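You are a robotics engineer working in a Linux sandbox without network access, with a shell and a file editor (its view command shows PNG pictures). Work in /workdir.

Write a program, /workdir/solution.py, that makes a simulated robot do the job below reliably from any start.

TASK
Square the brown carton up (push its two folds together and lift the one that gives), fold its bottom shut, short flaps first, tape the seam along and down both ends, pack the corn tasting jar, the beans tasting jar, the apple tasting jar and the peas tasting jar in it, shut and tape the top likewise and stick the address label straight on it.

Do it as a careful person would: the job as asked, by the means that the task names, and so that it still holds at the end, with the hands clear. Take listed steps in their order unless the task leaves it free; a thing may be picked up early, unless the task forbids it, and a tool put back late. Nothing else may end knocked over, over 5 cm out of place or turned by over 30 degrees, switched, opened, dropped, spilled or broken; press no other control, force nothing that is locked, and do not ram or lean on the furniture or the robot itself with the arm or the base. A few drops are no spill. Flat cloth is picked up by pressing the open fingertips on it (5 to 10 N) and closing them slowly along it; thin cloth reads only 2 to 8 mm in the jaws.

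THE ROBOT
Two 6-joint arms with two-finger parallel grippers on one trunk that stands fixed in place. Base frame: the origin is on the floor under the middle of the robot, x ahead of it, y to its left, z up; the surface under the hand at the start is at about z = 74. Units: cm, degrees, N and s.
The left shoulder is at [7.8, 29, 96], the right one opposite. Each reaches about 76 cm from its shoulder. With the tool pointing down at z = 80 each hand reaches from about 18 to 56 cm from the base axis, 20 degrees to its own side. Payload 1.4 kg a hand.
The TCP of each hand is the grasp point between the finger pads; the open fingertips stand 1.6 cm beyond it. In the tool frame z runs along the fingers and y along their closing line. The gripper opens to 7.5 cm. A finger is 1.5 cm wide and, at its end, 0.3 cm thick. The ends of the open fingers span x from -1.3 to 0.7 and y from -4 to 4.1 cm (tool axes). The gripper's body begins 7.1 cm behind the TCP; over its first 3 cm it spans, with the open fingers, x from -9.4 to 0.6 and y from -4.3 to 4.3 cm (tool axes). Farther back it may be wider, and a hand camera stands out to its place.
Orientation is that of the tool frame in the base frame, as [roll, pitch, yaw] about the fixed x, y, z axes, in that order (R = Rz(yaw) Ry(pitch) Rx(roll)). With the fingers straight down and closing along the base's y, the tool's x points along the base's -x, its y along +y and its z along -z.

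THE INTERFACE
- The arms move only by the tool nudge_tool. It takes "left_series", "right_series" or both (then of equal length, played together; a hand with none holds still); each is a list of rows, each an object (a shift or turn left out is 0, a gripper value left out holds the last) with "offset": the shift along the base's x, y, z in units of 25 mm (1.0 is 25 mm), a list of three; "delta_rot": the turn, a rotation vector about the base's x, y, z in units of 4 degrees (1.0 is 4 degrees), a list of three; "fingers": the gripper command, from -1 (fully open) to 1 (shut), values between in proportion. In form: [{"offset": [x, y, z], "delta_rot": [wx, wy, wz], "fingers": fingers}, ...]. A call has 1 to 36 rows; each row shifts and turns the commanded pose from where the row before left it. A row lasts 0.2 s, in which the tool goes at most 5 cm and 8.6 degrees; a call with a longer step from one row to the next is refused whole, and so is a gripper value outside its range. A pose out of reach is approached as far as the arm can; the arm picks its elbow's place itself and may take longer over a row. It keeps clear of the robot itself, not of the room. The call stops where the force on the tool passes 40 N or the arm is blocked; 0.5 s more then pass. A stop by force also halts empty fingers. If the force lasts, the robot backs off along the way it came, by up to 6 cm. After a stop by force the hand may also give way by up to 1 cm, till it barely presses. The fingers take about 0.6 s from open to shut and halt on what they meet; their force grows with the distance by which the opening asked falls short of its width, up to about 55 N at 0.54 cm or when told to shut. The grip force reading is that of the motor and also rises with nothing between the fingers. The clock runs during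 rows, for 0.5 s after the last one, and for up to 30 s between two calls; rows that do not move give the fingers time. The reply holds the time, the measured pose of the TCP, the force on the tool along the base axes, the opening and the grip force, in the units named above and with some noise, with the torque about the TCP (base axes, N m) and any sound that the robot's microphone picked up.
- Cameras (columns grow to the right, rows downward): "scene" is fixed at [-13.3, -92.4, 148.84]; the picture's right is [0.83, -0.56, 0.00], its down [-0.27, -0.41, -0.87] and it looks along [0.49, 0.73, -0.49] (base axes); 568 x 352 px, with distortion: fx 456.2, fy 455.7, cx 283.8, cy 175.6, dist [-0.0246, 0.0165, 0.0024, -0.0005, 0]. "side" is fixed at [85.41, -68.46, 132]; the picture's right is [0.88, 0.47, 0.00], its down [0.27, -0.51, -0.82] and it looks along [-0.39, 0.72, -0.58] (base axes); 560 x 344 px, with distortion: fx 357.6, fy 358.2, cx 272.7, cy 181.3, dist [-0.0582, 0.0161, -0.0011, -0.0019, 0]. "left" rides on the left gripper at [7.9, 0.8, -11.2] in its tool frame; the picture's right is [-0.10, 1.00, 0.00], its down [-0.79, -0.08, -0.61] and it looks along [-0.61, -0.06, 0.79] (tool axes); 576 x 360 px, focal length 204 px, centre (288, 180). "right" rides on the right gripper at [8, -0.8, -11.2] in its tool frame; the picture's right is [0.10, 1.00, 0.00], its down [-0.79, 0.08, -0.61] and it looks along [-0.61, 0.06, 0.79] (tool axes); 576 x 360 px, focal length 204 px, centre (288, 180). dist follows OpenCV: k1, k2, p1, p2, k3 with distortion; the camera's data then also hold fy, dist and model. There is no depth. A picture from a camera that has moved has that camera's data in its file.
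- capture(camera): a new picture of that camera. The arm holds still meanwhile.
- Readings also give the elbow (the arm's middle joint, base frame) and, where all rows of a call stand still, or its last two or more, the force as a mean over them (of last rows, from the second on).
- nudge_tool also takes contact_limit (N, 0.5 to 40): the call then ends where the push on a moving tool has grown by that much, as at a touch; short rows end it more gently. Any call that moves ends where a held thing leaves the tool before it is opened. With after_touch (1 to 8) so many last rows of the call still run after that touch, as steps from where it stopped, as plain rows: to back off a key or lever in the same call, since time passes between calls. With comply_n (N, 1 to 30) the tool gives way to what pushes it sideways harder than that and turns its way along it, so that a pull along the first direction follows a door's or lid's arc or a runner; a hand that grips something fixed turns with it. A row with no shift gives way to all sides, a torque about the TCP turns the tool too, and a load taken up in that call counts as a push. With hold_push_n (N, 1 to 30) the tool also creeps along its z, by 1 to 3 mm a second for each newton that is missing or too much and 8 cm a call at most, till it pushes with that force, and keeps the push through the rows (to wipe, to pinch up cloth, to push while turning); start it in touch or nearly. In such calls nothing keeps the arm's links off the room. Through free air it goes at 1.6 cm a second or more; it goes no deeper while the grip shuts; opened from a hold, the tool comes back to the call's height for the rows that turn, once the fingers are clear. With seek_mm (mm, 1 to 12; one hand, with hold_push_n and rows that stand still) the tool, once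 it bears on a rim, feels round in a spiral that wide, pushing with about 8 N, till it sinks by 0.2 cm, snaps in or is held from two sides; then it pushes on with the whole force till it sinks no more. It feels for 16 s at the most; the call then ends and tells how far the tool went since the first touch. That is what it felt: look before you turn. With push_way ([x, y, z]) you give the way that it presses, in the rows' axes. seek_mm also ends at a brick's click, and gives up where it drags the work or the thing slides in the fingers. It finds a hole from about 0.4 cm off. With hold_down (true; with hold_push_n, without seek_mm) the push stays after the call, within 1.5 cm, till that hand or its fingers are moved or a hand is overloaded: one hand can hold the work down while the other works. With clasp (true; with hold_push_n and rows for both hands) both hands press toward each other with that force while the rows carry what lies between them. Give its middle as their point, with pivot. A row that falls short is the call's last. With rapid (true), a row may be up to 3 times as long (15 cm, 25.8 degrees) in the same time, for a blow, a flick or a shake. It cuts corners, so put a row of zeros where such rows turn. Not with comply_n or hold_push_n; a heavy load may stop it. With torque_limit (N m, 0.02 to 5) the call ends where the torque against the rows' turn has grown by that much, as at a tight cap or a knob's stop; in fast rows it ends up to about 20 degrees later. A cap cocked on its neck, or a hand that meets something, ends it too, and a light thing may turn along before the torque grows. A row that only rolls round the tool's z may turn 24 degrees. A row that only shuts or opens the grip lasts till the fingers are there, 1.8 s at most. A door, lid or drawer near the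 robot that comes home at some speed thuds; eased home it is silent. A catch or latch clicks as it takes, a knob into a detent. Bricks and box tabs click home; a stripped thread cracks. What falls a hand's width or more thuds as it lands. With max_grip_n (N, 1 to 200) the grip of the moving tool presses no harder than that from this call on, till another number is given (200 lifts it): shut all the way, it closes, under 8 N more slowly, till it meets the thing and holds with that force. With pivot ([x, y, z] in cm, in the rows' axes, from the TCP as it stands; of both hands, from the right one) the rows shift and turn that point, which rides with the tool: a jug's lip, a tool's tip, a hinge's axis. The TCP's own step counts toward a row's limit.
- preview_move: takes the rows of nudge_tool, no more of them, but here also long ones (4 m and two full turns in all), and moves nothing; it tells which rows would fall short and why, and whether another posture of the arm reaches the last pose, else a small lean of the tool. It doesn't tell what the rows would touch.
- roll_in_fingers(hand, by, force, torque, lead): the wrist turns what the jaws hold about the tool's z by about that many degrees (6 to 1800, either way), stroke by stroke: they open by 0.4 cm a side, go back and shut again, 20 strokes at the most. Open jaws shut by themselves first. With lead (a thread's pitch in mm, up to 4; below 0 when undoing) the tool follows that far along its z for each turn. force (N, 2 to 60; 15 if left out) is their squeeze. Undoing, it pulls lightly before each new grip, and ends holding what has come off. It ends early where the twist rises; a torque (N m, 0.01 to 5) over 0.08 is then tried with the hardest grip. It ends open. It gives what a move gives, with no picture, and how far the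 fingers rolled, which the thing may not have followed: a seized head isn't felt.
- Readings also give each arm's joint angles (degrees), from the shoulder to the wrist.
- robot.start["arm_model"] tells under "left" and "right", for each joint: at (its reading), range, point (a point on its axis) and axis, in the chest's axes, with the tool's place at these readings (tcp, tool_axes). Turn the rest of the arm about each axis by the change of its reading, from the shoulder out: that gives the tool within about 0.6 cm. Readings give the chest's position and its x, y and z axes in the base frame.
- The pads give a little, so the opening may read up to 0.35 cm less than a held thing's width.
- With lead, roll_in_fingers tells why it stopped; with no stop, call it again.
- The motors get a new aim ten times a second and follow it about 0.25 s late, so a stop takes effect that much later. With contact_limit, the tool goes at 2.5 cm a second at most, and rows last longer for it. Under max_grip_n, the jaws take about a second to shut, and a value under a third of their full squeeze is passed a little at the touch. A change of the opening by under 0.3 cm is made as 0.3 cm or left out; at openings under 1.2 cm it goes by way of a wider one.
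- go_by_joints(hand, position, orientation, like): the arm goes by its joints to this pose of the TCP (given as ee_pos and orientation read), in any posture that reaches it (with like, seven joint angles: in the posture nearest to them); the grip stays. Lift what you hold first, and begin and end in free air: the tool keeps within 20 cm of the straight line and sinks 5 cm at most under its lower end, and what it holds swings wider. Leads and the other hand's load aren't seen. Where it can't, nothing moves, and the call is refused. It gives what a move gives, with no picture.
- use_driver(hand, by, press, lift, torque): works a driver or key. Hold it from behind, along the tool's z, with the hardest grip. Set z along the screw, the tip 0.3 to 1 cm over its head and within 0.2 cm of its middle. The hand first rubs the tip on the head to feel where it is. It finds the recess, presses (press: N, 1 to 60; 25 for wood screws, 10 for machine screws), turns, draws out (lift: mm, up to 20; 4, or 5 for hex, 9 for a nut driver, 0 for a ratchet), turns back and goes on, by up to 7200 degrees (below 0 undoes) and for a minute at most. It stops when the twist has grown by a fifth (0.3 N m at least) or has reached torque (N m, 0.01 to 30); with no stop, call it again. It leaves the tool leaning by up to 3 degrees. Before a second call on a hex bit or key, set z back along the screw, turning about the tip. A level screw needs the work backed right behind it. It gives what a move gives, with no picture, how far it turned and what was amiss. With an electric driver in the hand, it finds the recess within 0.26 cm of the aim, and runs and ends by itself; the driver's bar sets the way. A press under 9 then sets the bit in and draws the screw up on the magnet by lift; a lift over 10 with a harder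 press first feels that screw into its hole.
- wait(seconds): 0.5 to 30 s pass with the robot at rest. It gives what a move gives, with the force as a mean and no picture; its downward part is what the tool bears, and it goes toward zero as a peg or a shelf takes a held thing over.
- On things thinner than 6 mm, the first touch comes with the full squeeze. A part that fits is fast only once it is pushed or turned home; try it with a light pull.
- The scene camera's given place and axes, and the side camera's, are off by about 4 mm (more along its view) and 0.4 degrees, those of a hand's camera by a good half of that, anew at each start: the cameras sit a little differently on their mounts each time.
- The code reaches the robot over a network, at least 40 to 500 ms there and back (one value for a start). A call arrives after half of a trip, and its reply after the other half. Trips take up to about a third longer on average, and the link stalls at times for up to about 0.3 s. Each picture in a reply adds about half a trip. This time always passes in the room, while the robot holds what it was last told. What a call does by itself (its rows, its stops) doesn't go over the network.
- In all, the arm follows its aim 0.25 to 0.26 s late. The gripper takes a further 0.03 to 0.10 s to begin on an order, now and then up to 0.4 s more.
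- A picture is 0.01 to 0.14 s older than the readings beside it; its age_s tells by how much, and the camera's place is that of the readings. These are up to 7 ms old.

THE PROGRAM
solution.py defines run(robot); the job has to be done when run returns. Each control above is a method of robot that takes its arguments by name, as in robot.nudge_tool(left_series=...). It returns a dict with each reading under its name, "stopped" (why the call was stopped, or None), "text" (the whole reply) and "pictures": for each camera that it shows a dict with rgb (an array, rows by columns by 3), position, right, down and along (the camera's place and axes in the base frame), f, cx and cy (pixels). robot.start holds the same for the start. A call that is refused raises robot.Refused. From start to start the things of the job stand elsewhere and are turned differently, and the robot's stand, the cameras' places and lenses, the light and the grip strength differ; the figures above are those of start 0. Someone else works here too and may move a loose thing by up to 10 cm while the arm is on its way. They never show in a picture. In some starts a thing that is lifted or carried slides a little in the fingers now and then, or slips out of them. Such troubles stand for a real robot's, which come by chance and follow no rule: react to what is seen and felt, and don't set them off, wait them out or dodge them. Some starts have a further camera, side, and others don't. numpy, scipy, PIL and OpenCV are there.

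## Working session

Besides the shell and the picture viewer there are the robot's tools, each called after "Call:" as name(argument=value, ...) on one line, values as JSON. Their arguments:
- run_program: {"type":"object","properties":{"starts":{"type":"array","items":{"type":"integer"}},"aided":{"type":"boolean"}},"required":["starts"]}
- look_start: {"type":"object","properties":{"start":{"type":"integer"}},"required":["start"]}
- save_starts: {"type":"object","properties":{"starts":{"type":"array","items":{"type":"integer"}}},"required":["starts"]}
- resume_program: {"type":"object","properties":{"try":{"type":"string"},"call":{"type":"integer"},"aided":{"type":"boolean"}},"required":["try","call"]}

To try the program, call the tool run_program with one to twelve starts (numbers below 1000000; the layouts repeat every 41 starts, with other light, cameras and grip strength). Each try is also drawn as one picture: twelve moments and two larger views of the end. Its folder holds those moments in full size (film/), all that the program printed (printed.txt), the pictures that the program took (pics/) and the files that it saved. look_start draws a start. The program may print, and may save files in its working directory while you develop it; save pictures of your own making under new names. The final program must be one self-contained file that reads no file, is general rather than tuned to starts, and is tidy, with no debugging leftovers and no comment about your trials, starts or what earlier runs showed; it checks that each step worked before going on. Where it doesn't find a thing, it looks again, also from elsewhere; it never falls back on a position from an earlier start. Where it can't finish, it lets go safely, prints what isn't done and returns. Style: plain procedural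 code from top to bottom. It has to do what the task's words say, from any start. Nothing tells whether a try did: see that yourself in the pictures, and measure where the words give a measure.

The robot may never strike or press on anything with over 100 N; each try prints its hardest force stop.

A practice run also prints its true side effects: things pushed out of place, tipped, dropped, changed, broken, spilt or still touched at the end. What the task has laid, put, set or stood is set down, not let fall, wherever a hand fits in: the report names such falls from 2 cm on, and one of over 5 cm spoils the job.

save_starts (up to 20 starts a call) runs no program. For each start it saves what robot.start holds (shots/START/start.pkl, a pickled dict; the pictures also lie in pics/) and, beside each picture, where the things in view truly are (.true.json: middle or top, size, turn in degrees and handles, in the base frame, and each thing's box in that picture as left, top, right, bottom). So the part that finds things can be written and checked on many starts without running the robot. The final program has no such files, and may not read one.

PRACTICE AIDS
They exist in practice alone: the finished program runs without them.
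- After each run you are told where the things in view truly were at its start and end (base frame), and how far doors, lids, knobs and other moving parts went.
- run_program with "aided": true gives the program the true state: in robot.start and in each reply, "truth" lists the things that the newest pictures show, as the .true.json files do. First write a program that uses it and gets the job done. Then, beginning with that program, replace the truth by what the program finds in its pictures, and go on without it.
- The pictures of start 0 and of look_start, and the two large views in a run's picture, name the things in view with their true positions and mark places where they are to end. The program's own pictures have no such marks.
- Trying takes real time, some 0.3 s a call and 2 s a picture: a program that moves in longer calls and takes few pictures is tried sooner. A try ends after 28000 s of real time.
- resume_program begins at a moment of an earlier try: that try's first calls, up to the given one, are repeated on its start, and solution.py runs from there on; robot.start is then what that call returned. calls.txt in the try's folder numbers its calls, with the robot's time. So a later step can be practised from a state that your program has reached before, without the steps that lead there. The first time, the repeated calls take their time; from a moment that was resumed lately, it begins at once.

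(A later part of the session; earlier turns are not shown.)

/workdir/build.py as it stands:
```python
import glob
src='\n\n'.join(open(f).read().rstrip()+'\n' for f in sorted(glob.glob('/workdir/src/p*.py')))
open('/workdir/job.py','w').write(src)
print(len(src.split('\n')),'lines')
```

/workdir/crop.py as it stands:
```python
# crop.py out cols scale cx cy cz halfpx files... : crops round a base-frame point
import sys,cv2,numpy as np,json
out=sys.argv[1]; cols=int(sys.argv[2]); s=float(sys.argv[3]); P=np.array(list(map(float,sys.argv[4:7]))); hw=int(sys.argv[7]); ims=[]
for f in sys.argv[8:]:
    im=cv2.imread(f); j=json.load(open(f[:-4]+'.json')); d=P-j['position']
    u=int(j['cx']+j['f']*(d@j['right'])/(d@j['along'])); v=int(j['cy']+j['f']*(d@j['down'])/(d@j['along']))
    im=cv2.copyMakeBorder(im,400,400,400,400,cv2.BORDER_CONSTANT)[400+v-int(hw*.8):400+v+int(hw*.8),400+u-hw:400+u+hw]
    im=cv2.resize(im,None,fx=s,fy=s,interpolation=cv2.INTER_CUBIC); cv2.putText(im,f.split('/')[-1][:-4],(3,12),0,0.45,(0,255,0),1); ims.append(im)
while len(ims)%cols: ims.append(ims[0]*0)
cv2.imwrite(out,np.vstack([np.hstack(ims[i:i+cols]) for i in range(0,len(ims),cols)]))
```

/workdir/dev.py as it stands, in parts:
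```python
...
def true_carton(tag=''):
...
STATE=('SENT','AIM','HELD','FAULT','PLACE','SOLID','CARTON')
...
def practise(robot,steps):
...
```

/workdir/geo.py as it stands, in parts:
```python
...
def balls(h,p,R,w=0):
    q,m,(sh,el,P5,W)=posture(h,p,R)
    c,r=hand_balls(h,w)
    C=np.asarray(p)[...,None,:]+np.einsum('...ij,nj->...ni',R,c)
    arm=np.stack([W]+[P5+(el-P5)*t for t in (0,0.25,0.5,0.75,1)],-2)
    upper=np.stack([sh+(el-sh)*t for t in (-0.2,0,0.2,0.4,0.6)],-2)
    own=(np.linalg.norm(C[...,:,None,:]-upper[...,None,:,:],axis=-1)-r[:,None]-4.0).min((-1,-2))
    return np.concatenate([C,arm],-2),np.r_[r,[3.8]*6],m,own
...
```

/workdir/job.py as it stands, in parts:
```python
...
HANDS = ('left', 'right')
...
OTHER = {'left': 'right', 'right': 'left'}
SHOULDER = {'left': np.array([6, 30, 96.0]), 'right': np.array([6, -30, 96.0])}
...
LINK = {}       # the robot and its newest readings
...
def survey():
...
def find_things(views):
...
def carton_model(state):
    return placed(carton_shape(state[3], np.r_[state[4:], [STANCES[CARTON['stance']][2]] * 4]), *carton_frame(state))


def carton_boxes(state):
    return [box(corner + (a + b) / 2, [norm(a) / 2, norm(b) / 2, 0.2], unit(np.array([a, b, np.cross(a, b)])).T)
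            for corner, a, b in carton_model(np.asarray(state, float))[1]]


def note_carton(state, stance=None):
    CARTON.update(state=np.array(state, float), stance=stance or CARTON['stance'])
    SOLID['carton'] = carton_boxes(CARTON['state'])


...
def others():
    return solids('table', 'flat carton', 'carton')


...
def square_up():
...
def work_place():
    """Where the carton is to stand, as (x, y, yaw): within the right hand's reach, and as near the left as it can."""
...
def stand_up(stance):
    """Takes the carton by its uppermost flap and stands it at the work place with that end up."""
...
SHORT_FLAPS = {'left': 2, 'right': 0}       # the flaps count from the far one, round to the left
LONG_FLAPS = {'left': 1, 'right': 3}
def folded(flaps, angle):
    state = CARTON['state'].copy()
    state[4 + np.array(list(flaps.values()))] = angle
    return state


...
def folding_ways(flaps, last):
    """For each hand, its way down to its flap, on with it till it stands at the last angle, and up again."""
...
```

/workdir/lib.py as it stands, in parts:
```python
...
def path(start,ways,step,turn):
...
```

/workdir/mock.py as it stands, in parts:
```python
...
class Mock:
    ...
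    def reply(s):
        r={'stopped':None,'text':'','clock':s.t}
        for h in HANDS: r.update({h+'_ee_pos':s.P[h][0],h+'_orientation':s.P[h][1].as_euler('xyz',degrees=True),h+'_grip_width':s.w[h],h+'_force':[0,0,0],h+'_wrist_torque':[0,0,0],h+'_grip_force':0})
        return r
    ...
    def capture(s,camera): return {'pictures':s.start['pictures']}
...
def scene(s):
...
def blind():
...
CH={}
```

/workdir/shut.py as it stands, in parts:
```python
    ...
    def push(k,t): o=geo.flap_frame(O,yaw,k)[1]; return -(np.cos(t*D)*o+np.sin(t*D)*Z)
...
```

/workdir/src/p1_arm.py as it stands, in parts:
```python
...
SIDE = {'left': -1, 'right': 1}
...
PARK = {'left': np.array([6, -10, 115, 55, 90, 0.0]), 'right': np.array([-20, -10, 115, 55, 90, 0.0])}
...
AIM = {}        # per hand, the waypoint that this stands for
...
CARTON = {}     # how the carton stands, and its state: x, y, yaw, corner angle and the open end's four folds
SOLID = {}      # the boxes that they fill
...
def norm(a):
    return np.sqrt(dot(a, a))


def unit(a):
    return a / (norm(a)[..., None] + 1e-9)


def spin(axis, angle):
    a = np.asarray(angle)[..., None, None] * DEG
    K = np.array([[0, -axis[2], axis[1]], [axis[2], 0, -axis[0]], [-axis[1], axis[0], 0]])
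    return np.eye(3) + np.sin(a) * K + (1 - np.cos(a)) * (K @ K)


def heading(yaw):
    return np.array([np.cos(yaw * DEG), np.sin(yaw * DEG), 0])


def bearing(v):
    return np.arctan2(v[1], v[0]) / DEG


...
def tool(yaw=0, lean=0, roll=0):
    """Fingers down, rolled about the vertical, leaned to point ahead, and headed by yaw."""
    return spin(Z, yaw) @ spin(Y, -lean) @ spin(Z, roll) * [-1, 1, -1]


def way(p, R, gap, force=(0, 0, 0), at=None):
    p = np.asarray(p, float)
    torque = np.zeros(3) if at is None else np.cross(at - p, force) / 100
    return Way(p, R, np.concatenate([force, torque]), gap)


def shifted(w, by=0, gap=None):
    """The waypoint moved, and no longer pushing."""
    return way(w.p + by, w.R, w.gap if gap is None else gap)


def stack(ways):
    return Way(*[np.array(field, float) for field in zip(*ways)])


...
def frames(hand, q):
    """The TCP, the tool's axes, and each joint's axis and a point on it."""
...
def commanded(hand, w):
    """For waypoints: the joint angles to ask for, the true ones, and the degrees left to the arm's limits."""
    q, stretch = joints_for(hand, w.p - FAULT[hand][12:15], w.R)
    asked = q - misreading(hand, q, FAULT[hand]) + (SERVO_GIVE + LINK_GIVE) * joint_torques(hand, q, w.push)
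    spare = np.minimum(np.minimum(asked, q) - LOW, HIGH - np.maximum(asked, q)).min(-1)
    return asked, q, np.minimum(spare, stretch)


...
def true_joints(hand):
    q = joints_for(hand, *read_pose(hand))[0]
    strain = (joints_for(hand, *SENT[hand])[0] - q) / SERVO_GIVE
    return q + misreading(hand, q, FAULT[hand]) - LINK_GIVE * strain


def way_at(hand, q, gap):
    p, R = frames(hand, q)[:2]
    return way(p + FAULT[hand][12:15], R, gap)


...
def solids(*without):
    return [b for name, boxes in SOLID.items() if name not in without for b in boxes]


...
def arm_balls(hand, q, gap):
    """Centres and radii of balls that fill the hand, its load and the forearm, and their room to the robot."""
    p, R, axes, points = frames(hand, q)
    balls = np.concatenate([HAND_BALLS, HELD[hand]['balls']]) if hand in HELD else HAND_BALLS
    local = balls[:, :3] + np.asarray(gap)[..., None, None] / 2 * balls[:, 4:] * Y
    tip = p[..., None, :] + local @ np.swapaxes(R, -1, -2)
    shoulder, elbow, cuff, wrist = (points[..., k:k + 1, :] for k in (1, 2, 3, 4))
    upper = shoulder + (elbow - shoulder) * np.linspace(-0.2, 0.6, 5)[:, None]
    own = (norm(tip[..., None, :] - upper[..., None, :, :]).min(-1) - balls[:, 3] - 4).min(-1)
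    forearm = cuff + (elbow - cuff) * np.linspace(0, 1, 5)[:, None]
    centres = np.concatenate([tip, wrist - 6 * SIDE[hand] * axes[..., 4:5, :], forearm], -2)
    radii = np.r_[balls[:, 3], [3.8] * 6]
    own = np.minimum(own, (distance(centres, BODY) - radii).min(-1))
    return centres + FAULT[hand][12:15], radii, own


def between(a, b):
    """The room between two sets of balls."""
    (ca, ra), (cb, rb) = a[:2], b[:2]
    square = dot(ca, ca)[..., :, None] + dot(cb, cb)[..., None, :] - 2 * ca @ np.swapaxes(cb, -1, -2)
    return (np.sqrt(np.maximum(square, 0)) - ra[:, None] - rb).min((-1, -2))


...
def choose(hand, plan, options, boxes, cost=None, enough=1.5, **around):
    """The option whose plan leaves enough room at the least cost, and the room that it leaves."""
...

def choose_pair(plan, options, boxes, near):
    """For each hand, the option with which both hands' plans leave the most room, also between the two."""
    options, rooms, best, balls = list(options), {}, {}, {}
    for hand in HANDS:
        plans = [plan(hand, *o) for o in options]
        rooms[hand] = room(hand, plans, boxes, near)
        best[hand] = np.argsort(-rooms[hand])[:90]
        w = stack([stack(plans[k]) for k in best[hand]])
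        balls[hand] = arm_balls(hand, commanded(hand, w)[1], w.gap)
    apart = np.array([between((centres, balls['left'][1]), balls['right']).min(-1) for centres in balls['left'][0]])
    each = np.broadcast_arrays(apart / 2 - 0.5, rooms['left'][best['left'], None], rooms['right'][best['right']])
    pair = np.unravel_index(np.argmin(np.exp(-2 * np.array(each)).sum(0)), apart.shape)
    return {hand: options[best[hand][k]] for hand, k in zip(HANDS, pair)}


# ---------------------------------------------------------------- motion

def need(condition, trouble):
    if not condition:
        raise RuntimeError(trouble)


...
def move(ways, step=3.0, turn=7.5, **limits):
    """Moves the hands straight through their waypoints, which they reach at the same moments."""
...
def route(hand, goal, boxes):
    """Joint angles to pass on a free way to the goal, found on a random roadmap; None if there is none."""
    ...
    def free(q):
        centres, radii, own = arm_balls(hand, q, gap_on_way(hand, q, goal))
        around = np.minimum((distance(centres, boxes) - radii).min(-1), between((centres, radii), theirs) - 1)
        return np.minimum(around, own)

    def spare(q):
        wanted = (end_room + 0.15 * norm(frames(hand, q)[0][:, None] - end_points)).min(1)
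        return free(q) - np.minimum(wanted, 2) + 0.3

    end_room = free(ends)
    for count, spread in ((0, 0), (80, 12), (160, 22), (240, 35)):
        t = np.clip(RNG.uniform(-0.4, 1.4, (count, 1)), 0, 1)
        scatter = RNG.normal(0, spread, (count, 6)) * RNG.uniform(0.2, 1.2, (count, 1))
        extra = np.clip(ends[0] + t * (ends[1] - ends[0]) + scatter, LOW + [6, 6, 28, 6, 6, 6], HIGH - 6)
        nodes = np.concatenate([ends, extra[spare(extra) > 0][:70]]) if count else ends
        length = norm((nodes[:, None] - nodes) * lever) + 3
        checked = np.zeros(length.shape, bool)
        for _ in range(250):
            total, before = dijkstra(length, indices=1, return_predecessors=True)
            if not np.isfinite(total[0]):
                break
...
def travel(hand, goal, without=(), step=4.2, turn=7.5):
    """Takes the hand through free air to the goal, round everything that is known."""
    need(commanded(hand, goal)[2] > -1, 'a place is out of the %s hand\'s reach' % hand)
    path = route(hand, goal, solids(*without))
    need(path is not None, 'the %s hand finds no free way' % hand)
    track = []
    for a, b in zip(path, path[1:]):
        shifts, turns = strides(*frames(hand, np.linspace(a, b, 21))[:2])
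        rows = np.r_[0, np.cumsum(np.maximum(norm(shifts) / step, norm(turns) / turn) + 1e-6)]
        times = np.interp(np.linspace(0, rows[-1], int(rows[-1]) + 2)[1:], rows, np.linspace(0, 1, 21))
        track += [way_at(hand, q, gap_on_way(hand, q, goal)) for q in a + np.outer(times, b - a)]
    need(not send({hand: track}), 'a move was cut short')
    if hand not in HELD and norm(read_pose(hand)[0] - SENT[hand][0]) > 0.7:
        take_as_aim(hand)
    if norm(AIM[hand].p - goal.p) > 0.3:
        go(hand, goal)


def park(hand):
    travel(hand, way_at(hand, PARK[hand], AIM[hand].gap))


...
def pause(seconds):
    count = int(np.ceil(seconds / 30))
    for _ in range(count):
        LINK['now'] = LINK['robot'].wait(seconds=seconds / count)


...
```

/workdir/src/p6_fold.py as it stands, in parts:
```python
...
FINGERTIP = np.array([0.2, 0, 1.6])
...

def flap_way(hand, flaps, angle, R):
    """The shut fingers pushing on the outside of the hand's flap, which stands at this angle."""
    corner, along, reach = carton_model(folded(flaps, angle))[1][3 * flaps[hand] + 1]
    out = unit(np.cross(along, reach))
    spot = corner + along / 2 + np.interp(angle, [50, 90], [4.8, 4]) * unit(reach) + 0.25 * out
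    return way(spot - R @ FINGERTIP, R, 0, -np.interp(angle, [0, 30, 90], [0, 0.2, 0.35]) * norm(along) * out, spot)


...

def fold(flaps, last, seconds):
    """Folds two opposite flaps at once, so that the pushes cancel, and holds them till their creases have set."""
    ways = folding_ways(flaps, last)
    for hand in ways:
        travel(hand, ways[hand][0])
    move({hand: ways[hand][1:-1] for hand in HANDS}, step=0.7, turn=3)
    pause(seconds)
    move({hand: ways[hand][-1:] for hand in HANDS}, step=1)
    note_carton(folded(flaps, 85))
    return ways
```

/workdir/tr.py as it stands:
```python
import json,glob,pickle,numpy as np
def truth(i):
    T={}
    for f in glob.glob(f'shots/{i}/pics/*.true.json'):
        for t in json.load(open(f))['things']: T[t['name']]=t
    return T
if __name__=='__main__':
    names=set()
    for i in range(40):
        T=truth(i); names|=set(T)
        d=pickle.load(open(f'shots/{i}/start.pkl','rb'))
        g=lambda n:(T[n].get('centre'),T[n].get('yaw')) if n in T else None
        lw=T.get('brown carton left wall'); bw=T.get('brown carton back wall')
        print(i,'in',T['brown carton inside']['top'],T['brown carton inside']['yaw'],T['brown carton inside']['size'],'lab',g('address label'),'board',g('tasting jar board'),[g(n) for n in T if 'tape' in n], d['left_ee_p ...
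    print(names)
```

```bash
cd /workdir && cat > solution.py <<'E'
import sys; sys.path.insert(0,'/workdir')
from dev import *
def creep():
    def show(t):
        for c in HANDS: LINK['robot'].capture(camera=c)
        true_carton(t)
    for flaps,last,TT in ((SHORT_FLAPS,105,(1,10,30,60,120)),(LONG_FLAPS,92,(30,120))):
        ways = folding_ways(flaps, last)
        for hand in ways: travel(hand, ways[hand][0])
        move({hand: ways[hand][1:-3] for hand in HANDS}, step=0.7, turn=3)
        for T in TT:
            move({hand: ways[hand][-3:-1] for hand in HANDS}, step=0.7, turn=3); pause(T)
            if T==30: show('held')
            move({hand: [shifted(ways[hand][-4],2*Z)] for hand in HANDS}, step=1); show('free %d'%T)
        move({hand: ways[hand][-1:] for hand in HANDS}, step=1)
        pause(60); show('later'); note_carton(folded(flaps,80))
def run(robot): practise(robot,[('found',lambda:find_things(survey())),('squared',square_up),('stood',lambda:stand_up('on legs'))]+[('creep',creep)]*(robot.start['clock']>150))
E
cat > tmp/t3.py <<'E'
import sys; sys.path.insert(0,'/workdir')
from mock import *
import solution
solution.true_carton=lambda t:0
scene(9); blind(); square_up(); stand_up('on legs'); solution.creep()
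E
python3 tmp/t3.py
```

```text
(no output)
```

Call:
resume_program(try="081_start9", call=88, aided=true)

```text
start 9: the program ran to its end; ended at 732 s after 63 calls; force stops 0; side effects: none; picture: runs/085_start9/film.png
truly, at the start (base frame, cm): corn tasting jar middle [33.4, 30.4, 77.9], turned -100.0 degrees; brown carton inside top [35.9, -7.3, 81.1], turned -117.0 degrees; beans tasting jar middle [31.9, 21.5, 77.9], turned -100.0 degrees; apple tasting jar middle [41.9, 28.9, 77.9], turned -100.0 degrees; peas tasting jar middle [40.4, 20.1, 77.9], turned -100.0 degrees; address label middle [51.4, 14.8, 81.5], turned -93.0 degrees; brown carton left bottom flap middle [33.9, -3.1, 74.8], turned to 0.0 degrees (shut 90.0, open 0.0); brown carton front bottom flap middle [32.3, -5.4, 74.2], turned to 0.0 degrees (shut 90.0, open 0.0); brown carton left wall middle [40.7, -6.6, 74.8], turned to 2.0 degrees (shut 90.0, open 0.0); brown carton back bottom flap middle [26.1, -17.4, 75.0], turned to 0.0 degrees (shut 90.0, open 0.0); brown carton right bottom flap middle [25.2, -20.1, 74.4], turned to -0.0 degrees (shut 90.0, open 0.0); brown carton back wall middle [33.3, -21.1, 75.0], turned to 178.0 degrees (shut 90.0, open 0.0); tasting jar board middle [36.9, 25.2, 74.4], turned -100.0 degrees; brown carton left top flap middle [47.4, -10.1, 74.8], turned to 0.0 degrees (shut 90.0, open 0.0); brown carton front top flap middle [46.5, -12.7, 74.2], turned to 0.0 degrees (shut 90.0, open 0.0); brown carton right wall middle [32.0, -23.6, 74.4], turned to 2.0 degrees (shut 90.0, open 0.0)
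truly, at the end (base frame, cm): brown carton middle [45.2, -2.4, 85.4], turned -108.0 degrees; corn tasting jar middle [33.4, 30.4, 77.9], turned -100.0 degrees; brown carton inside top [51.7, -4.6, 89.4], turned -108.0 degrees; apple tasting jar middle [41.9, 28.9, 77.9], turned -100.0 degrees; peas tasting jar middle [40.4, 20.1, 77.9], turned -100.0 degrees; address label middle [51.4, 14.8, 81.5], turned -93.0 degrees; brown carton front bottom flap middle [45.2, -2.5, 93.4], turned to 0.3 degrees (shut 90.0, open 0.0); brown carton right bottom flap middle [47.0, -16.5, 93.0], turned to 2.3 degrees (shut 90.0, open 0.0); brown carton right wall middle [46.9, -16.6, 85.4], turned to 60.8 degrees (shut 90.0, open 0.0); brown carton back bottom flap middle [54.6, -12.4, 93.4], turned to 1.2 degrees (shut 90.0, open 0.0); brown carton left bottom flap middle [52.8, 1.5, 93.0], turned to 4.6 degrees (shut 90.0, open 0.0); brown carton back wall middle [54.7, -12.4, 85.4], turned to 119.2 degrees (shut 90.0, open 0.0); brown carton left wall middle [53.0, 1.7, 85.4], turned to 60.8 degrees (shut 90.0, open 0.0); brown carton right top flap middle [46.9, -16.6, 77.8], turned to 0.6 degrees (shut 90.0, open 0.0); brown carton front top flap middle [45.5, -2.5, 77.4], turned to 5.1 degrees (shut 90.0, open 0.0); brown carton back top flap middle [54.7, -12.4, 77.4], turned to 1.4 degrees (shut 90.0, open 0.0)
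truly, parts that move: brown carton left bottom flap turns from 90 (shut) to 0 (open) degrees: 0 at the start, 0 to 15.6 on the way, 4.6 at the end; brown carton front bottom flap turns from 90 (shut) to 0 (open) degrees: 0 at the start, -10.8 to 0.3 on the way, 0.3 at the end; brown carton left wall turns from 90 (shut) to 0 (open) degrees: 2 at the start, 2 to 89.7 on the way, 60.8 at the end; brown carton back bottom flap turns from 90 (shut) to 0 (open) degrees: 0 at the start, -6 to 8.6 on the way, 1.2 at the end; brown carton right bottom flap turns from 90 (shut) to 0 (open) degrees: -0 at the start, -4.1 to 3.1 on the way, 2.3 at the end; brown carton back wall turns from 90 (shut) to 0 (open) degrees: 178 at the start, 90.3 to 178 on the way, 119.2 at the end; brown carton left top flap turns from 90 (shut) to 0 (open) degrees: 0 at the start, -11.4 to 1.3 on the way, -1.5 at the end; brown carton front top flap turns from 90 (shut) to 0 (open) degrees: 0 at the start, -6.7 to 18.7 on the way, 5.1 at the end
free 1 n96 t180 est 41.4 -9.5 y4 s90 1 0 1 -5 | true d-1.0 -1.4 2.7 r-3 -5 34 s31 6 -4 2 -6
free 10 n101 t195 est 41.4 -9.5 y4 s90 1 0 1 -5 | true d-0.7 -2.3 0.8 r-3 -9 60 s38 5 -2 2 -6
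held n105 t229 est 41.4 -9.5 y4 s90 1 0 1 -5 | true d-0.7 -1.4 0.0 r0 0 64 s29 4 -2 2 -1
free 30 n108 t231 est 41.4 -9.5 y4 s90 1 0 1 -5 | true d0.2 -0.9 1.1 r-1 -13 78 s42 -4 4 -1 2
free 60 n114 t298 est 41.4 -9.5 y4 s90 1 0 1 -5 | true d1.0 -1.5 0.9 r-11 -10 76 s45 -4 4 -1 2
free 120 n122 t425 est 41.4 -9.5 y4 s90 1 0 1 -5 | true d1.2 -1.0 0.7 r-9 -9 78 s50 2 5 -1 0
later n127 t488 est 41.4 -9.5 y4 s90 1 0 1 -5 | true d1.5 -0.6 0.7 r-8 -8 77 s55 2 5 -1 0
held n134 t536 est 41.4 -9.5 y4 s90 80 0 80 -5 | true d8.4 2.1 0.0 r0 0 68 s60 1 5 0 3
free 30 n137 t539 est 41.4 -9.5 y4 s90 80 0 80 -5 | true d8.4 2.1 0.0 r0 0 68 s60 1 5 0 2
free 120 n145 t667 est 41.4 -9.5 y4 s90 80 0 80 -5 | true d8.6 2.1 0.0 r0 0 68 s60 1 5 0 2
later n150 t730 est 41.4 -9.5 y4 s90 80 0 80 -5 | true d8.6 2.1 0.0 r0 0 68 s60 1 5 0 2
== creep n151 t731
```

```bash
cd /workdir && python3 - <<'E'
s=open('src/p1_arm.py').read()
a=s.index("def choose_pair"); b=s.index("# ---------------------------------------------------------------- motion")
open('src/p1_arm.py','w').write(s[:a]+s[b:])
s=open('src/p6_fold.py').read()
a=s.index("def flap_way"); b=s.index("def fold(")
s=s[:a]+'''def flap_push(flaps, hand, angle):
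    """Where and how hard the hand pushes on the outside of its flap, which stands at this angle."""
    corner, along, reach = carton_model(folded(flaps, angle))[1][3 * flaps[hand] + 1]
    out = unit(np.cross(along, reach))
    spot = corner + along / 2 + np.interp(angle, [50, 90], [5, 4]) * unit(reach) + 0.25 * out
    return spot, -np.interp(angle, [0, 30, 90], [0, 0.2, 0.35]) * norm(along) * out


def folding_ways(flaps, last):
    """For each hand, its way down to its flap, on with it till it stands at the last angle, and up again.

    Spread fingers keep the carton from turning or racking; only the far flap is drawn in by shut ones.
    """
    def plan(hand, yaw, lean, roll):
        R, gap = tool(yaw, lean, roll - yaw), 5.5 * (flaps[hand] > 0)
        ways = [way(spot - R @ FINGERTIP, R, gap, force, spot) for spot, force in pushes]
        before = shifted(ways[0], -1.8 * heading(inward))
        return [shifted(before, 3.3 * Z), before] + ways + [shifted(ways[-3], 2.5 * Z - 2 * R[:, 2])]

    angles = np.linspace(min(CARTON['state'][4 + k] for k in flaps.values()), last, 8)
    carton = [carton_boxes(folded(flaps, angle)) for angle in np.r_[angles[0], angles[0], np.maximum(angles, 20), 70]]
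    ways = {}
    for hand in HANDS:
        inward, pushes = CARTON['state'][2] + 180 + 90 * flaps[hand], [flap_push(flaps, hand, angle) for angle in angles]
        if flaps[hand]:
            options = product([hand], [inward], range(30, 65, 5), [inward])
        else:
            options = product([hand], range(15, 121, 15), (12, 18, 24, 30, 36), range(45, 136, 15))
        grip, _ = choose(hand, plan, options, others(), lambda hand, yaw, lean, roll: abs(lean - 45) / 50 * (flaps[hand] > 0),
                         near=carton, other=ways.get('left'))
        ways[hand] = plan(*grip)
    return ways


'''+s[b:]
s=s.replace("    for hand in ways:\n        travel","    for hand in HANDS:\n        travel")
open('src/p6_fold.py','w').write(s)
E
python3 build.py; cat > tmp/t4.py <<'E'
import sys; sys.path.insert(0,'/workdir')
from mock import *
blind()
for s in (9,21,37):
  for st in ('on legs','upright'):
    scene(s); del SOLID['flat carton']; note_carton(np.r_[work_place(),90,0,0,0,0],st)
    for fl,last in ((SHORT_FLAPS,105),(LONG_FLAPS,92)):
        CH.clear(); t=time.time(); w=fold(fl,last,1); B=[arm_balls(h,commanded(h,stack(w[h]))[1],0) for h in HANDS]
        print(s,st,*['%s %.1f'%(np.round(v[0][1:]),v[1]) for v in CH.values()],'apart %.1f'%between(*B).min())
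E
python3 tmp/t4.py;  python3 tmp/t3.py
```

```text
1334 lines
9 on legs [364.  45. 364.] 2.3 [ 75  36 120] 0.1 apart -0.1
9 on legs [274.  45. 274.] 2.7 [454.  45. 454.] 1.6 apart 3.0
9 upright [364.  45. 364.] 1.9 [60 30 75] 1.6 apart 2.6
9 upright [274.  45. 274.] 2.7 [454.  45. 454.] 2.2 apart 3.0
21 on legs [346.  50. 346.] 2.0 [60 36 75] 1.1 apart 1.9Traceback (most recent call last):
  File "/workdir/tmp/t4.py", line 8, in <module>
    CH.clear(); t=time.time(); w=fold(fl,last,1); B=[arm_balls(h,commanded(h,stack(w[h]))[1],0) for h in HANDS]
                                 ~~~~^^^^^^^^^^^
  File "/workdir/job.py", line 1328, in fold
    travel(hand, ways[hand][0])
    ~~~~~~^^^^^^^^^^^^^^^^^^^^^
  File "/workdir/job.py", line 406, in travel
    need(commanded(hand, goal)[2] > -1, 'a place is out of the %s hand\'s reach' % hand)
    ~~~~^^^^^^^^^^^^^^^^^^^^^^^^^^^^^^^^^^^^^^^^^^^^^^^^^^^^^^^^^^^^^^^^^^^^^^^^^^^^^^^^
  File "/workdir/job.py", line 288, in need
    raise RuntimeError(trouble)
RuntimeError: a place is out of the left hand's reach
```

```bash
cd /workdir && python3 - <<'E'
s=open('src/p6_fold.py').read()
a=s.index("def flap_push"); b=s.index("def fold(")
s=s[:a]+'''def flap_push(flaps, hand, angle):
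    """Where the hand pushes on its flap, which stands at this angle, the flap's outward normal, and the force."""
    corner, along, reach = carton_model(folded(flaps, angle))[1][3 * flaps[hand] + 1]
    out = unit(np.cross(along, reach))
    spot = corner + along / 2 + np.interp(angle, [50, 90], [4.8, 4]) * unit(reach) + 0.25 * out
    return spot, out, np.interp(angle, [0, 30, 90], [0, 0.2, 0.35]) * norm(along)


def folding_ways(flaps, last):
    """For each hand, its way down to its flap, on with it till it stands at the last angle, and up again.

    Spread fingers keep the carton from turning or racking; only the far flap is drawn in by shut ones.
    """
    def plan(hand, lean, skew, roll=None):
        inward, ways = CARTON['state'][2] + 180 + 90 * flaps[hand], []
        for spot, out, force in pushes[hand]:
            R = spin(out, skew) @ tool(inward, lean) if roll is None else tool(skew, lean, roll - skew)
            ways.append(way(spot - R @ FINGERTIP, R, 5 * (roll is None), -force * out, spot))
        before = shifted(ways[0], -1.8 * heading(inward))
        return [shifted(before, 3.3 * Z), before] + ways + [shifted(ways[-3], 2.5 * Z - 2 * R[:, 2])]

    angles = np.linspace(min(CARTON['state'][4 + k] for k in flaps.values()), last, 8)
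    carton = [carton_boxes(folded(flaps, angle)) for angle in np.r_[angles[0], angles[0], np.maximum(angles, 20), 70]]
    pushes = {hand: [flap_push(flaps, hand, angle) for angle in angles] for hand in HANDS}
    ways = {'left': plan('left', 54, 0)}
    for hand in ('right', 'left'):
        if flaps[hand]:
            options = product([hand], range(38, 63, 4), range(-36, 37, 9))
        else:
            options = product([hand], range(12, 49, 6), range(15, 121, 15), range(45, 136, 15))
        grip, _ = choose(hand, plan, options, others(), near=carton, other=ways[OTHER[hand]],
                         cost=lambda _, lean, skew, *roll: lean / 60 if roll else (abs(lean - 46) + abs(skew)) / 60)
        ways[hand] = plan(*grip)
    return ways


'''+s[b:]
open('src/p6_fold.py','w').write(s)
E
python3 build.py; sed -i 's/\[1\],0) for h/[1],w[h][0].gap) for h/' tmp/t4.py; python3 tmp/t4.py;  python3 tmp/t3.py
```

```text
1336 lines
9 on legs [ 36  60 105] 0.9 [58  0] 1.5 apart 2.6
9 on legs [46  0] 1.6 [46  0] 2.6 apart 3.4
9 upright [ 18  75 120] 1.7 [46  9] 1.1 apart 1.9
9 upright [46  0] 2.6 [46  0] 2.6 apart 3.4
21 on legs [36 60 75] 1.2 [54  0] 1.5 apart 2.3Traceback (most recent call last):
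  File "/workdir/tmp/t4.py", line 8, in <module>
    CH.clear(); t=time.time(); w=fold(fl,last,1); B=[arm_balls(h,commanded(h,stack(w[h]))[1],w[h][0].gap) for h in HANDS]
                                 ~~~~^^^^^^^^^^^
  File "/workdir/job.py", line 1330, in fold
    travel(hand, ways[hand][0])
    ~~~~~~^^^^^^^^^^^^^^^^^^^^^
  File "/workdir/job.py", line 406, in travel
    need(commanded(hand, goal)[2] > -1, 'a place is out of the %s hand\'s reach' % hand)
    ~~~~^^^^^^^^^^^^^^^^^^^^^^^^^^^^^^^^^^^^^^^^^^^^^^^^^^^^^^^^^^^^^^^^^^^^^^^^^^^^^^^^
  File "/workdir/job.py", line 288, in need
    raise RuntimeError(trouble)
RuntimeError: a place is out of the left hand's reach
```

```bash
cd /workdir && python3 - <<'E'
s=open('src/p6_fold.py').read()
s=s.replace('''        inward, ways = CARTON['state'][2] + 180 + 90 * flaps[hand], []
''','''        inward, ways = CARTON['state'][2] + 180 + 90 * flaps[hand], []
        ahead = bearing(pushes[hand][0][0] - SHOULDER[hand])
''').replace("else tool(skew, lean, roll - skew)","else tool(ahead + skew, lean, roll - skew)")
a=s.index("        if flaps[hand]:\n"); b=s.index("        ways[hand] = plan(*grip)")
s=s[:a]+'''        options = list(product([hand], range(38, 63, 4), range(-36, 37, 9)))
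        if flaps[hand] < 2:
            options += product([hand], range(12, 61, 8), range(-45, 76, 15), range(-90, 91, 20))
        grip, _ = choose(hand, plan, options, others(), near=carton, other=ways[OTHER[hand]],
                         cost=lambda _, lean, skew, *roll: (lean + 20 if roll else abs(lean - 46) + abs(skew)) / 60)
'''+s[b:]
s=s.replace("only the far flap is drawn in by shut ones","a hand that cannot reach so pushes with shut ones")
open('src/p6_fold.py','w').write(s)
E
python3 build.py; python3 tmp/t4.py;  python3 tmp/t3.py
```

```text
1336 lines
9 on legs [36 30 70] 1.0 [58  0] 1.5 apart 2.4
9 on legs [46  0] 1.6 [46  0] 2.6 apart 3.4
9 upright [20 60 90] 1.8 [46  9] 1.3 apart 2.1
9 upright [46  0] 2.6 [46  0] 2.6 apart 3.4
21 on legs [36 45 70] 1.1 [58  0] 1.5 apart 2.5
21 on legs [46  0] 1.6 [36  0 90] 2.4 apart 4.3
21 upright [20 45 90] 1.4 [58  0] 1.5 apart 3.1
21 upright [46  0] 2.6 [36  0 70] 2.6 apart 4.9
37 on legs [36 30 50] 0.9 [58  9] 1.5 apart 2.5
37 on legs [46  0] 1.6 [54  0] 2.3 apart 4.7
37 upright [20 45 90] 1.4 [50  9] 1.5 apart 2.7
37 upright [46  0] 2.6 [46  0] 2.5 apart 3.4
```

Call:
resume_program(try="081_start9", call=88, aided=true)

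```text
start 9: the program ran to its end; ended at 165 s after 3 calls; force stops 0; side effects: none; picture: runs/086_start9/film.png
truly, at the start (base frame, cm): corn tasting jar middle [33.4, 30.4, 77.9], turned -100.0 degrees; brown carton inside top [35.9, -7.3, 81.1], turned -117.0 degrees; beans tasting jar middle [31.9, 21.5, 77.9], turned -100.0 degrees; apple tasting jar middle [41.9, 28.9, 77.9], turned -100.0 degrees; peas tasting jar middle [40.4, 20.1, 77.9], turned -100.0 degrees; address label middle [51.4, 14.8, 81.5], turned -93.0 degrees; brown carton left bottom flap middle [33.9, -3.1, 74.8], turned to 0.0 degrees (shut 90.0, open 0.0); brown carton front bottom flap middle [32.3, -5.4, 74.2], turned to 0.0 degrees (shut 90.0, open 0.0); brown carton left wall middle [40.7, -6.6, 74.8], turned to 2.0 degrees (shut 90.0, open 0.0); brown carton back bottom flap middle [26.1, -17.4, 75.0], turned to 0.0 degrees (shut 90.0, open 0.0); brown carton right bottom flap middle [25.2, -20.1, 74.4], turned to -0.0 degrees (shut 90.0, open 0.0); brown carton back wall middle [33.3, -21.1, 75.0], turned to 178.0 degrees (shut 90.0, open 0.0); tasting jar board middle [36.9, 25.2, 74.4], turned -100.0 degrees; brown carton left top flap middle [47.4, -10.1, 74.8], turned to 0.0 degrees (shut 90.0, open 0.0); brown carton front top flap middle [46.5, -12.7, 74.2], turned to 0.0 degrees (shut 90.0, open 0.0); brown carton right wall middle [32.0, -23.6, 74.4], turned to 2.0 degrees (shut 90.0, open 0.0)
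truly, at the end (base frame, cm): brown carton middle [40.9, -2.4, 85.4], turned -175.0 degrees; corn tasting jar middle [33.4, 30.4, 77.9], turned -100.0 degrees; brown carton inside top [41.5, -9.3, 89.4], turned -175.0 degrees; beans tasting jar middle [31.9, 21.5, 77.9], turned -100.0 degrees; apple tasting jar middle [41.9, 28.9, 77.9], turned -100.0 degrees; peas tasting jar middle [40.4, 20.1, 77.9], turned -100.0 degrees; address label middle [51.4, 14.8, 81.5], turned -93.0 degrees; brown carton right bottom flap middle [31.8, -10.1, 93.0], turned to 0.0 degrees (shut 90.0, open 0.0); brown carton back bottom flap middle [42.1, -16.6, 93.4], turned to -5.7 degrees (shut 90.0, open 0.0); brown carton front bottom flap middle [40.9, -2.4, 93.4], turned to 0.1 degrees (shut 90.0, open 0.0); brown carton right wall middle [31.8, -10.2, 85.4], turned to 89.7 degrees (shut 90.0, open 0.0); brown carton back wall middle [42.0, -16.3, 85.4], turned to 90.3 degrees (shut 90.0, open 0.0); brown carton left bottom flap middle [51.1, -8.6, 93.0], turned to -0.0 degrees (shut 90.0, open 0.0); brown carton right top flap middle [31.8, -10.1, 77.8], turned to 0.0 degrees (shut 90.0, open 0.0); brown carton left wall middle [51.1, -8.6, 85.4], turned to 89.7 degrees (shut 90.0, open 0.0); brown carton back top flap middle [42.0, -16.3, 77.4], turned to 0.0 degrees (shut 90.0, open 0.0)
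truly, parts that move: brown carton left bottom flap turns from 90 (shut) to 0 (open) degrees: 0 at the start, 0 to 0 on the way, -0 at the end; brown carton front bottom flap turns from 90 (shut) to 0 (open) degrees: 0 at the start, 0 to 0.1 on the way, 0.1 at the end; brown carton left wall turns from 90 (shut) to 0 (open) degrees: 2 at the start, 2 to 89.7 on the way, 89.7 at the end; brown carton back bottom flap turns from 90 (shut) to 0 (open) degrees: 0 at the start, -5.7 to 0 on the way, -5.7 at the end; brown carton right bottom flap turns from 90 (shut) to 0 (open) degrees: -0 at the start, -0 to -0 on the way, 0 at the end; brown carton back wall turns from 90 (shut) to 0 (open) degrees: 178 at the start, 90.3 to 178 on the way, 90.3 at the end; brown carton left top flap turns from 90 (shut) to 0 (open) degrees: 0 at the start, 0 to 0 on the way, 0 at the end; brown carton front top flap turns from 90 (shut) to 0 (open) degrees: 0 at the start, 0 to 0 on the way, 0 at the end
  NOTE 89 left: row 6 (row 6: the arm would meet the other arm; short by 1.5 cm and 2.0 degrees)
FAILED creep n89 RuntimeError('a move was cut short') [('travel', 415), ('need', 288)]
end n91 t164 est 41.4 -9.5 y4 s90 1 0 1 -5 | true d0.1 0.1 0.1 r0 0 1 s89 0 0 0 -6
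```

```bash
cd /workdir && cat >> mock.py <<'E'
def load(run,name,s=0):
    S,L,n,t=pickle.load(open('/workdir/runs/%s/state_%s.pkl'%(run,name),'rb')); scene(s); blind()
    for k in STATE: getattr(job,k).clear(); getattr(job,k).update(S[k])
    LINK.update(L)
    for h in HANDS: LINK['robot'].P[h]=(SENT[h][0],Rotation.from_matrix(SENT[h][1]))
    LINK['now']=LINK['robot'].reply()
E
cat > tmp/t5.py <<'E'
import sys; sys.path.insert(0,'/workdir')
from mock import *
load('081_start9','stood'); w=folding_ways(SHORT_FLAPS,105)
def send(tr,**k):
    B=arm_balls('right',true_joints('right'),7.5)
    for i,x in enumerate(tr['left']):
        A=arm_balls('left',commanded('left',x)[1],x.gap); D=norm(A[0][:,None]-B[0])-A[1][:,None]-B[1]; a,b=np.unravel_index(D.argmin(),D.shape); print(i+1,x.p,'%.1f'%D.min(),a,b,A[0][a],B[0][b])
    sys.exit()
job.send=send; print(frames('right',true_joints('right'))[3][1:5],AIM['right'].p); travel('left',w['left'][0])
E
python3 tmp/t5.py
```

```text
[[  7.64 -28.86  96.  ]
 [ 11.18 -26.41 122.05]
 [ 31.9  -12.06 122.95]
 [ 33.53 -10.94 115.82]] [ 34.82 -10.68  98.71]
1 [33.44 24.61 99.14] 22.2 34 34 [ 36.3   22.13 118.37] [ 38.93  -7.5  117.5 ]
2 [ 34.39  20.96 100.54] 17.2 34 34 [ 35.64  17.   119.66] [ 38.93  -7.5  117.5 ]
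3 [ 34.79  17.21 101.95] 13.0 34 34 [ 34.24  12.29 120.82] [ 38.93  -7.5  117.5 ]
4 [ 34.68  13.45 103.37] 9.9 34 34 [ 32.23   8.02 121.86] [ 38.93  -7.5  117.5 ]
5 [ 34.08   9.74 104.8 ] 8.2 34 34 [ 29.73   4.2  122.83] [ 38.93  -7.5  117.5 ]
6 [ 33.     6.14 106.26] 5.7 19 34 [ 33.66   1.72 115.78] [ 38.93  -7.5  117.5 ]
7 [ 32.79   2.54 105.13] 3.3 34 35 [ 26.18  -3.14 122.19] [ 32.56 -11.92 123.03]
8 [ 32.23  -0.95 103.78] -0.1 3 14 [ 32.38  -3.78 104.44] [ 32.72  -5.93 104.81]
9 [ 31.33  -4.29 102.26] -1.4 7 22 [ 31.97  -7.49 106.17] [ 32.67  -8.02 107.19]
10 [ 30.12  -7.45 100.57] -1.9 20 33 [ 24.09 -10.98 106.49] [ 24.15 -12.56 107.11]
11 [ 28.62 -10.4   98.74] -2.4 23 33 [ 24.47 -13.71 107.35] [ 24.15 -12.56 107.11]
```

```bash
cd /workdir && python3 - <<'E'
s=open('src/p1_arm.py').read()
s=s.replace('''    end_room = free(ends)
    for count''','''    end_room = free(ends)
    if between(arm_balls(hand, ends[1], goal.gap), theirs) < 0.5:
        return None
    for count''')
s=s.replace('''    path = route(hand, goal, solids(*without))
    need(path''','''    path, other = route(hand, goal, solids(*without)), OTHER[hand]
    if path is None and not AIM[other].push.any() and norm(AIM[other].p - way_at(other, PARK[other], 0).p) > 2:
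        park(other)
        path = route(hand, goal, solids(*without))
    need(path''')
open('src/p1_arm.py','w').write(s)
s=open('src/p6_fold.py').read()
s=s.replace("    for hand in HANDS:\n        travel","    for hand in ('right', 'left'):\n        travel")
open('src/p6_fold.py','w').write(s)
E
python3 build.py; sed -i "s/for hand in ways: travel/for hand in HANDS[::-1]: travel/" solution.py; sed -i "s/^scene(9).*/load('081_start9','stood'); solution.creep()/" tmp/t3.py; python3 tmp/t3.py
```

```text
1341 lines
```

Call:
resume_program(try="081_start9", call=88, aided=true)

```text
start 9: the program ran to its end; ended at 168 s after 4 calls; force stops 0; side effects: none; picture: runs/087_start9/film.png
truly, at the start (base frame, cm): corn tasting jar middle [33.4, 30.4, 77.9], turned -100.0 degrees; brown carton inside top [35.9, -7.3, 81.1], turned -117.0 degrees; beans tasting jar middle [31.9, 21.5, 77.9], turned -100.0 degrees; apple tasting jar middle [41.9, 28.9, 77.9], turned -100.0 degrees; peas tasting jar middle [40.4, 20.1, 77.9], turned -100.0 degrees; address label middle [51.4, 14.8, 81.5], turned -93.0 degrees; brown carton left bottom flap middle [33.9, -3.1, 74.8], turned to 0.0 degrees (shut 90.0, open 0.0); brown carton front bottom flap middle [32.3, -5.4, 74.2], turned to 0.0 degrees (shut 90.0, open 0.0); brown carton left wall middle [40.7, -6.6, 74.8], turned to 2.0 degrees (shut 90.0, open 0.0); brown carton back bottom flap middle [26.1, -17.4, 75.0], turned to 0.0 degrees (shut 90.0, open 0.0); brown carton right bottom flap middle [25.2, -20.1, 74.4], turned to -0.0 degrees (shut 90.0, open 0.0); brown carton back wall middle [33.3, -21.1, 75.0], turned to 178.0 degrees (shut 90.0, open 0.0); tasting jar board middle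 [36.9, 25.2, 74.4], turned -100.0 degrees; brown carton left top flap middle [47.4, -10.1, 74.8], turned to 0.0 degrees (shut 90.0, open 0.0); brown carton front top flap middle [46.5, -12.7, 74.2], turned to 0.0 degrees (shut 90.0, open 0.0); brown carton right wall middle [32.0, -23.6, 74.4], turned to 2.0 degrees (shut 90.0, open 0.0)
truly, at the end (base frame, cm): brown carton middle [40.9, -2.4, 85.4], turned -175.0 degrees; corn tasting jar middle [33.4, 30.4, 77.9], turned -100.0 degrees; brown carton inside top [41.5, -9.3, 89.4], turned -175.0 degrees; beans tasting jar middle [31.9, 21.5, 77.9], turned -100.0 degrees; apple tasting jar middle [41.9, 28.9, 77.9], turned -100.0 degrees; peas tasting jar middle [40.4, 20.1, 77.9], turned -100.0 degrees; address label middle [51.4, 14.8, 81.5], turned -93.0 degrees; brown carton left bottom flap middle [51.1, -8.6, 93.0], turned to -0.0 degrees (shut 90.0, open 0.0); brown carton right bottom flap middle [31.8, -10.1, 93.0], turned to 0.0 degrees (shut 90.0, open 0.0); brown carton left wall middle [51.1, -8.6, 85.4], turned to 89.7 degrees (shut 90.0, open 0.0); brown carton back bottom flap middle [42.1, -16.6, 93.4], turned to -5.7 degrees (shut 90.0, open 0.0); brown carton front bottom flap middle [40.9, -2.4, 93.4], turned to 0.1 degrees (shut 90.0, open 0.0); brown carton right wall middle [31.8, -10.2, 85.4], turned to 89.7 degrees (shut 90.0, open 0.0); brown carton back wall middle [42.0, -16.3, 85.4], turned to 90.3 degrees (shut 90.0, open 0.0); brown carton left top flap middle [51.1, -8.6, 77.8], turned to 1.3 degrees (shut 90.0, open 0.0); brown carton right top flap middle [31.8, -10.1, 77.8], turned to 0.0 degrees (shut 90.0, open 0.0)
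truly, parts that move: brown carton left bottom flap turns from 90 (shut) to 0 (open) degrees: 0 at the start, 0 to 0 on the way, -0 at the end; brown carton front bottom flap turns from 90 (shut) to 0 (open) degrees: 0 at the start, 0 to 0.1 on the way, 0.1 at the end; brown carton left wall turns from 90 (shut) to 0 (open) degrees: 2 at the start, 2 to 89.7 on the way, 89.7 at the end; brown carton back bottom flap turns from 90 (shut) to 0 (open) degrees: 0 at the start, -5.7 to 0 on the way, -5.7 at the end; brown carton right bottom flap turns from 90 (shut) to 0 (open) degrees: -0 at the start, -0 to -0 on the way, 0 at the end; brown carton back wall turns from 90 (shut) to 0 (open) degrees: 178 at the start, 90.3 to 178 on the way, 90.3 at the end; brown carton left top flap turns from 90 (shut) to 0 (open) degrees: 0 at the start, 0 to 1.3 on the way, 1.3 at the end; brown carton front top flap turns from 90 (shut) to 0 (open) degrees: 0 at the start, 0 to 0 on the way, 0 at the end
  NOTE 90 left: row 9 (row 9: the arm would meet the other arm; short by 1.4 cm and 2.0 degrees)
FAILED creep n90 RuntimeError('a move was cut short') [('travel', 420), ('need', 288)]
end n92 t167 est 41.4 -9.5 y4 s90 1 0 1 -5 | true d0.1 0.1 0.1 r0 0 1 s89 0 0 0 -6
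```

```bash
cd /workdir && sed -i "s/^job.send=send; print/travel('right',w['right'][0]); job.send=send; print/" tmp/t5.py; python3 tmp/t5.py | sed -n '1,4p;10,20p'; python3 crop.py tmp/a.png 2 1.8 32 -10 110 130 $(ls runs/087_start9/pics/*.png | tail -2)
```

```text
[[  7.91 -29.4   96.  ]
 [ 26.26 -23.57 114.07]
 [ 49.05 -16.35 122.1 ]
 [ 50.93 -15.75 114.97]] [52.88 -9.43 99.04]
6 [ 34.36   4.12 100.1 ] 9.2 19 18 [ 36.7   -1.2  108.87] [ 46.75  -7.21 107.94]
7 [ 32.96   0.22 100.29] 7.4 34 38 [ 27.96  -7.37 117.08] [ 32.61 -21.62 116.16]
8 [ 31.12  -3.49 100.48] 5.5 34 39 [ 24.41 -10.82 116.64] [ 26.92 -23.43 114.15]
9 [ 28.88  -6.98 100.66] 4.1 34 39 [ 20.54 -13.79 116.14] [ 26.92 -23.43 114.15]
10 [ 28.62 -10.4   98.74] 2.5 34 39 [ 19.41 -16.7  113.77] [ 26.92 -23.43 114.15]
```

View /workdir/tmp/a.png

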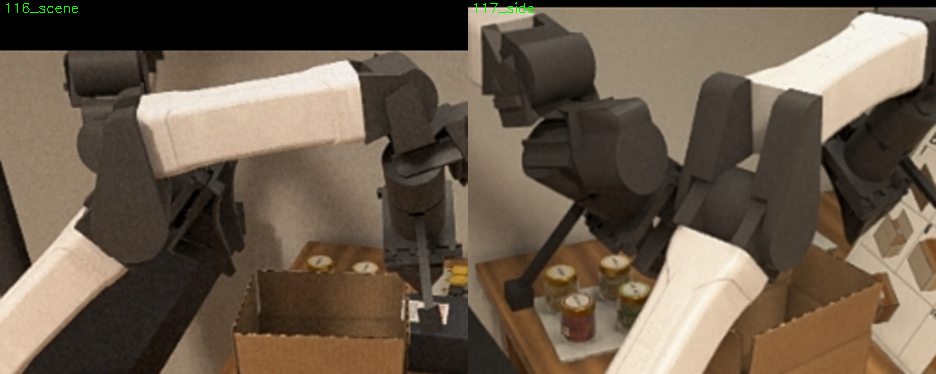

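```bash
cd /workdir && python3 - <<'E'
s=open('src/p1_arm.py').read()
s=s.replace('''    forearm = cuff + (elbow - cuff) * np.linspace(0, 1, 5)[:, None]
    centres = np.concatenate([tip, wrist - 6 * SIDE[hand] * axes[..., 4:5, :], forearm], -2)
    radii = np.r_[balls[:, 3], [3.8] * 6]
''','''    crook = elbow + 6 * unit(np.cross(cuff - elbow, axes[..., 1:2, :]))
    forearm = cuff + (crook - cuff) * np.linspace(0, 1, 5)[:, None]
    centres = np.concatenate([tip, wrist - 6 * SIDE[hand] * axes[..., 4:5, :], forearm, elbow, upper[..., 2:, :]], -2)
    radii = np.r_[balls[:, 3], [3.8] * 11]
''').replace("np.linspace(-0.2, 0.6, 5)[:, None]","np.linspace(-0.2, 0.8, 6)[:, None]").replace("upper[..., None, :, :]).min","upper[..., None, :5, :]).min").replace("its load and the forearm","its load and the arm")
s=s.replace('''    """The room between two sets of balls."""
    (ca, ra), (cb, rb) = a[:2], b[:2]
''','''    """The room between the two arms' balls; the robot keeps its thick links farther apart than its hands."""
    (ca, ra), (cb, rb) = ((centres, radii + 1.5 * (radii > 3.5)) for centres, radii, _ in (a, b))
''')
open('src/p1_arm.py','w').write(s)
s=open('src/p6_fold.py').read()
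s=s.replace("range(38, 63, 4)","range(22, 63, 4)").replace("plan('left', 54, 0)","plan('left', 42, 18 * (flaps['left'] == 2))").replace("for hand in ('right', 'left'):\n        options","for hand in ('right', 'left') * 2:\n        options")
open('src/p6_fold.py','w').write(s)
E
python3 build.py; python3 tmp/t4.py;  python3 tmp/t3.py
```

```text
1342 linesTraceback (most recent call last):
  File "/workdir/tmp/t4.py", line 8, in <module>
    CH.clear(); t=time.time(); w=fold(fl,last,1); B=[arm_balls(h,commanded(h,stack(w[h]))[1],w[h][0].gap) for h in HANDS]
                                 ~~~~^^^^^^^^^^^
  File "/workdir/job.py", line 1334, in fold
    ways = folding_ways(flaps, last)
  File "/workdir/job.py", line 1326, in folding_ways
    grip, _ = choose(hand, plan, options, others(), near=carton, other=ways[OTHER[hand]],
              ~~~~~~^^^^^^^^^^^^^^^^^^^^^^^^^^^^^^^^^^^^^^^^^^^^^^^^^^^^^^^^^^^^^^^^^^^^^
                     cost=lambda _, lean, skew, *roll: (lean + 20 if roll else abs(lean - 46) + abs(skew)) / 60)
                     ^^^^^^^^^^^^^^^^^^^^^^^^^^^^^^^^^^^^^^^^^^^^^^^^^^^^^^^^^^^^^^^^^^^^^^^^^^^^^^^^^^^^^^^^^^^
  File "/workdir/mock.py", line 43, in ch
    r=c0(*a,**k); CH[sys._getframe(1).f_code.co_name+':%d'%sys._getframe(1).f_lineno+a[0][0]]=r; return r
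  File "/workdir/job.py", line 278, in choose
    rooms = np.concatenate([room(hand, [plan(*o) for o in options[k:k + 200]], boxes, **around)
                            ~~~~^^^^^^^^^^^^^^^^^^^^^^^^^^^^^^^^^^^^^^^^^^^^^^^^^^^^^^^^^^^^^^^
  File "/workdir/job.py", line 271, in room
    least = np.minimum(least, between((centres, radii), theirs) - 0.8)
                              ~~~~~~~^^^^^^^^^^^^^^^^^^^^^^^^^^
  File "/workdir/job.py", line 249, in between
    (ca, ra), (cb, rb) = ((centres, radii + 1.5 * (radii > 3.5)) for centres, radii, _ in (a, b))
    ^^^^^^^^^^^^^^^^^^
  File "/workdir/job.py", line 249, in <genexpr>
    (ca, ra), (cb, rb) = ((centres, radii + 1.5 * (radii > 3.5)) for centres, radii, _ in (a, b))
                                                                     ^^^^^^^^^^^^^^^^^
ValueError: not enough values to unpack (expected 3, got 2)
Traceback (most recent call last):
  File "/workdir/tmp/t3.py", line 5, in <module>
    load('081_start9','stood'); solution.creep()
                                ~~~~~~~~~~~~~~^^
  File "/workdir/solution.py", line 8, in creep
    ways = folding_ways(flaps, last)
  File "/workdir/job.py", line 1326, in folding_ways
    grip, _ = choose(hand, plan, options, others(), near=carton, other=ways[OTHER[hand]],
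              ~~~~~~^^^^^^^^^^^^^^^^^^^^^^^^^^^^^^^^^^^^^^^^^^^^^^^^^^^^^^^^^^^^^^^^^^^^^
  File "/workdir/mock.py", line 43, in ch
    r=c0(*a,**k); CH[sys._getframe(1).f_code.co_name+':%d'%sys._getframe(1).f_lineno+a[0][0]]=r; return r
  File "/workdir/job.py", line 278, in choose
    rooms = np.concatenate([room(hand, [plan(*o) for o in options[k:k + 200]], boxes, **around)
                            ~~~~^^^^^^^^^^^^^^^^^^^^^^^^^^^^^^^^^^^^^^^^^^^^^^^^^^^^^^^^^^^^^^^
  File "/workdir/job.py", line 271, in room
    least = np.minimum(least, between((centres, radii), theirs) - 0.8)
                              ~~~~~~~^^^^^^^^^^^^^^^^^^^^^^^^^^
  File "/workdir/job.py", line 249, in between
    (ca, ra), (cb, rb) = ((centres, radii + 1.5 * (radii > 3.5)) for centres, radii, _ in (a, b))
    ^^^^^^^^^^^^^^^^^^
  File "/workdir/job.py", line 249, in <genexpr>
    (ca, ra), (cb, rb) = ((centres, radii + 1.5 * (radii > 3.5)) for centres, radii, _ in (a, b))
                                                                     ^^^^^^^^^^^^^^^^^
ValueError: not enough values to unpack (expected 3, got 2)
```

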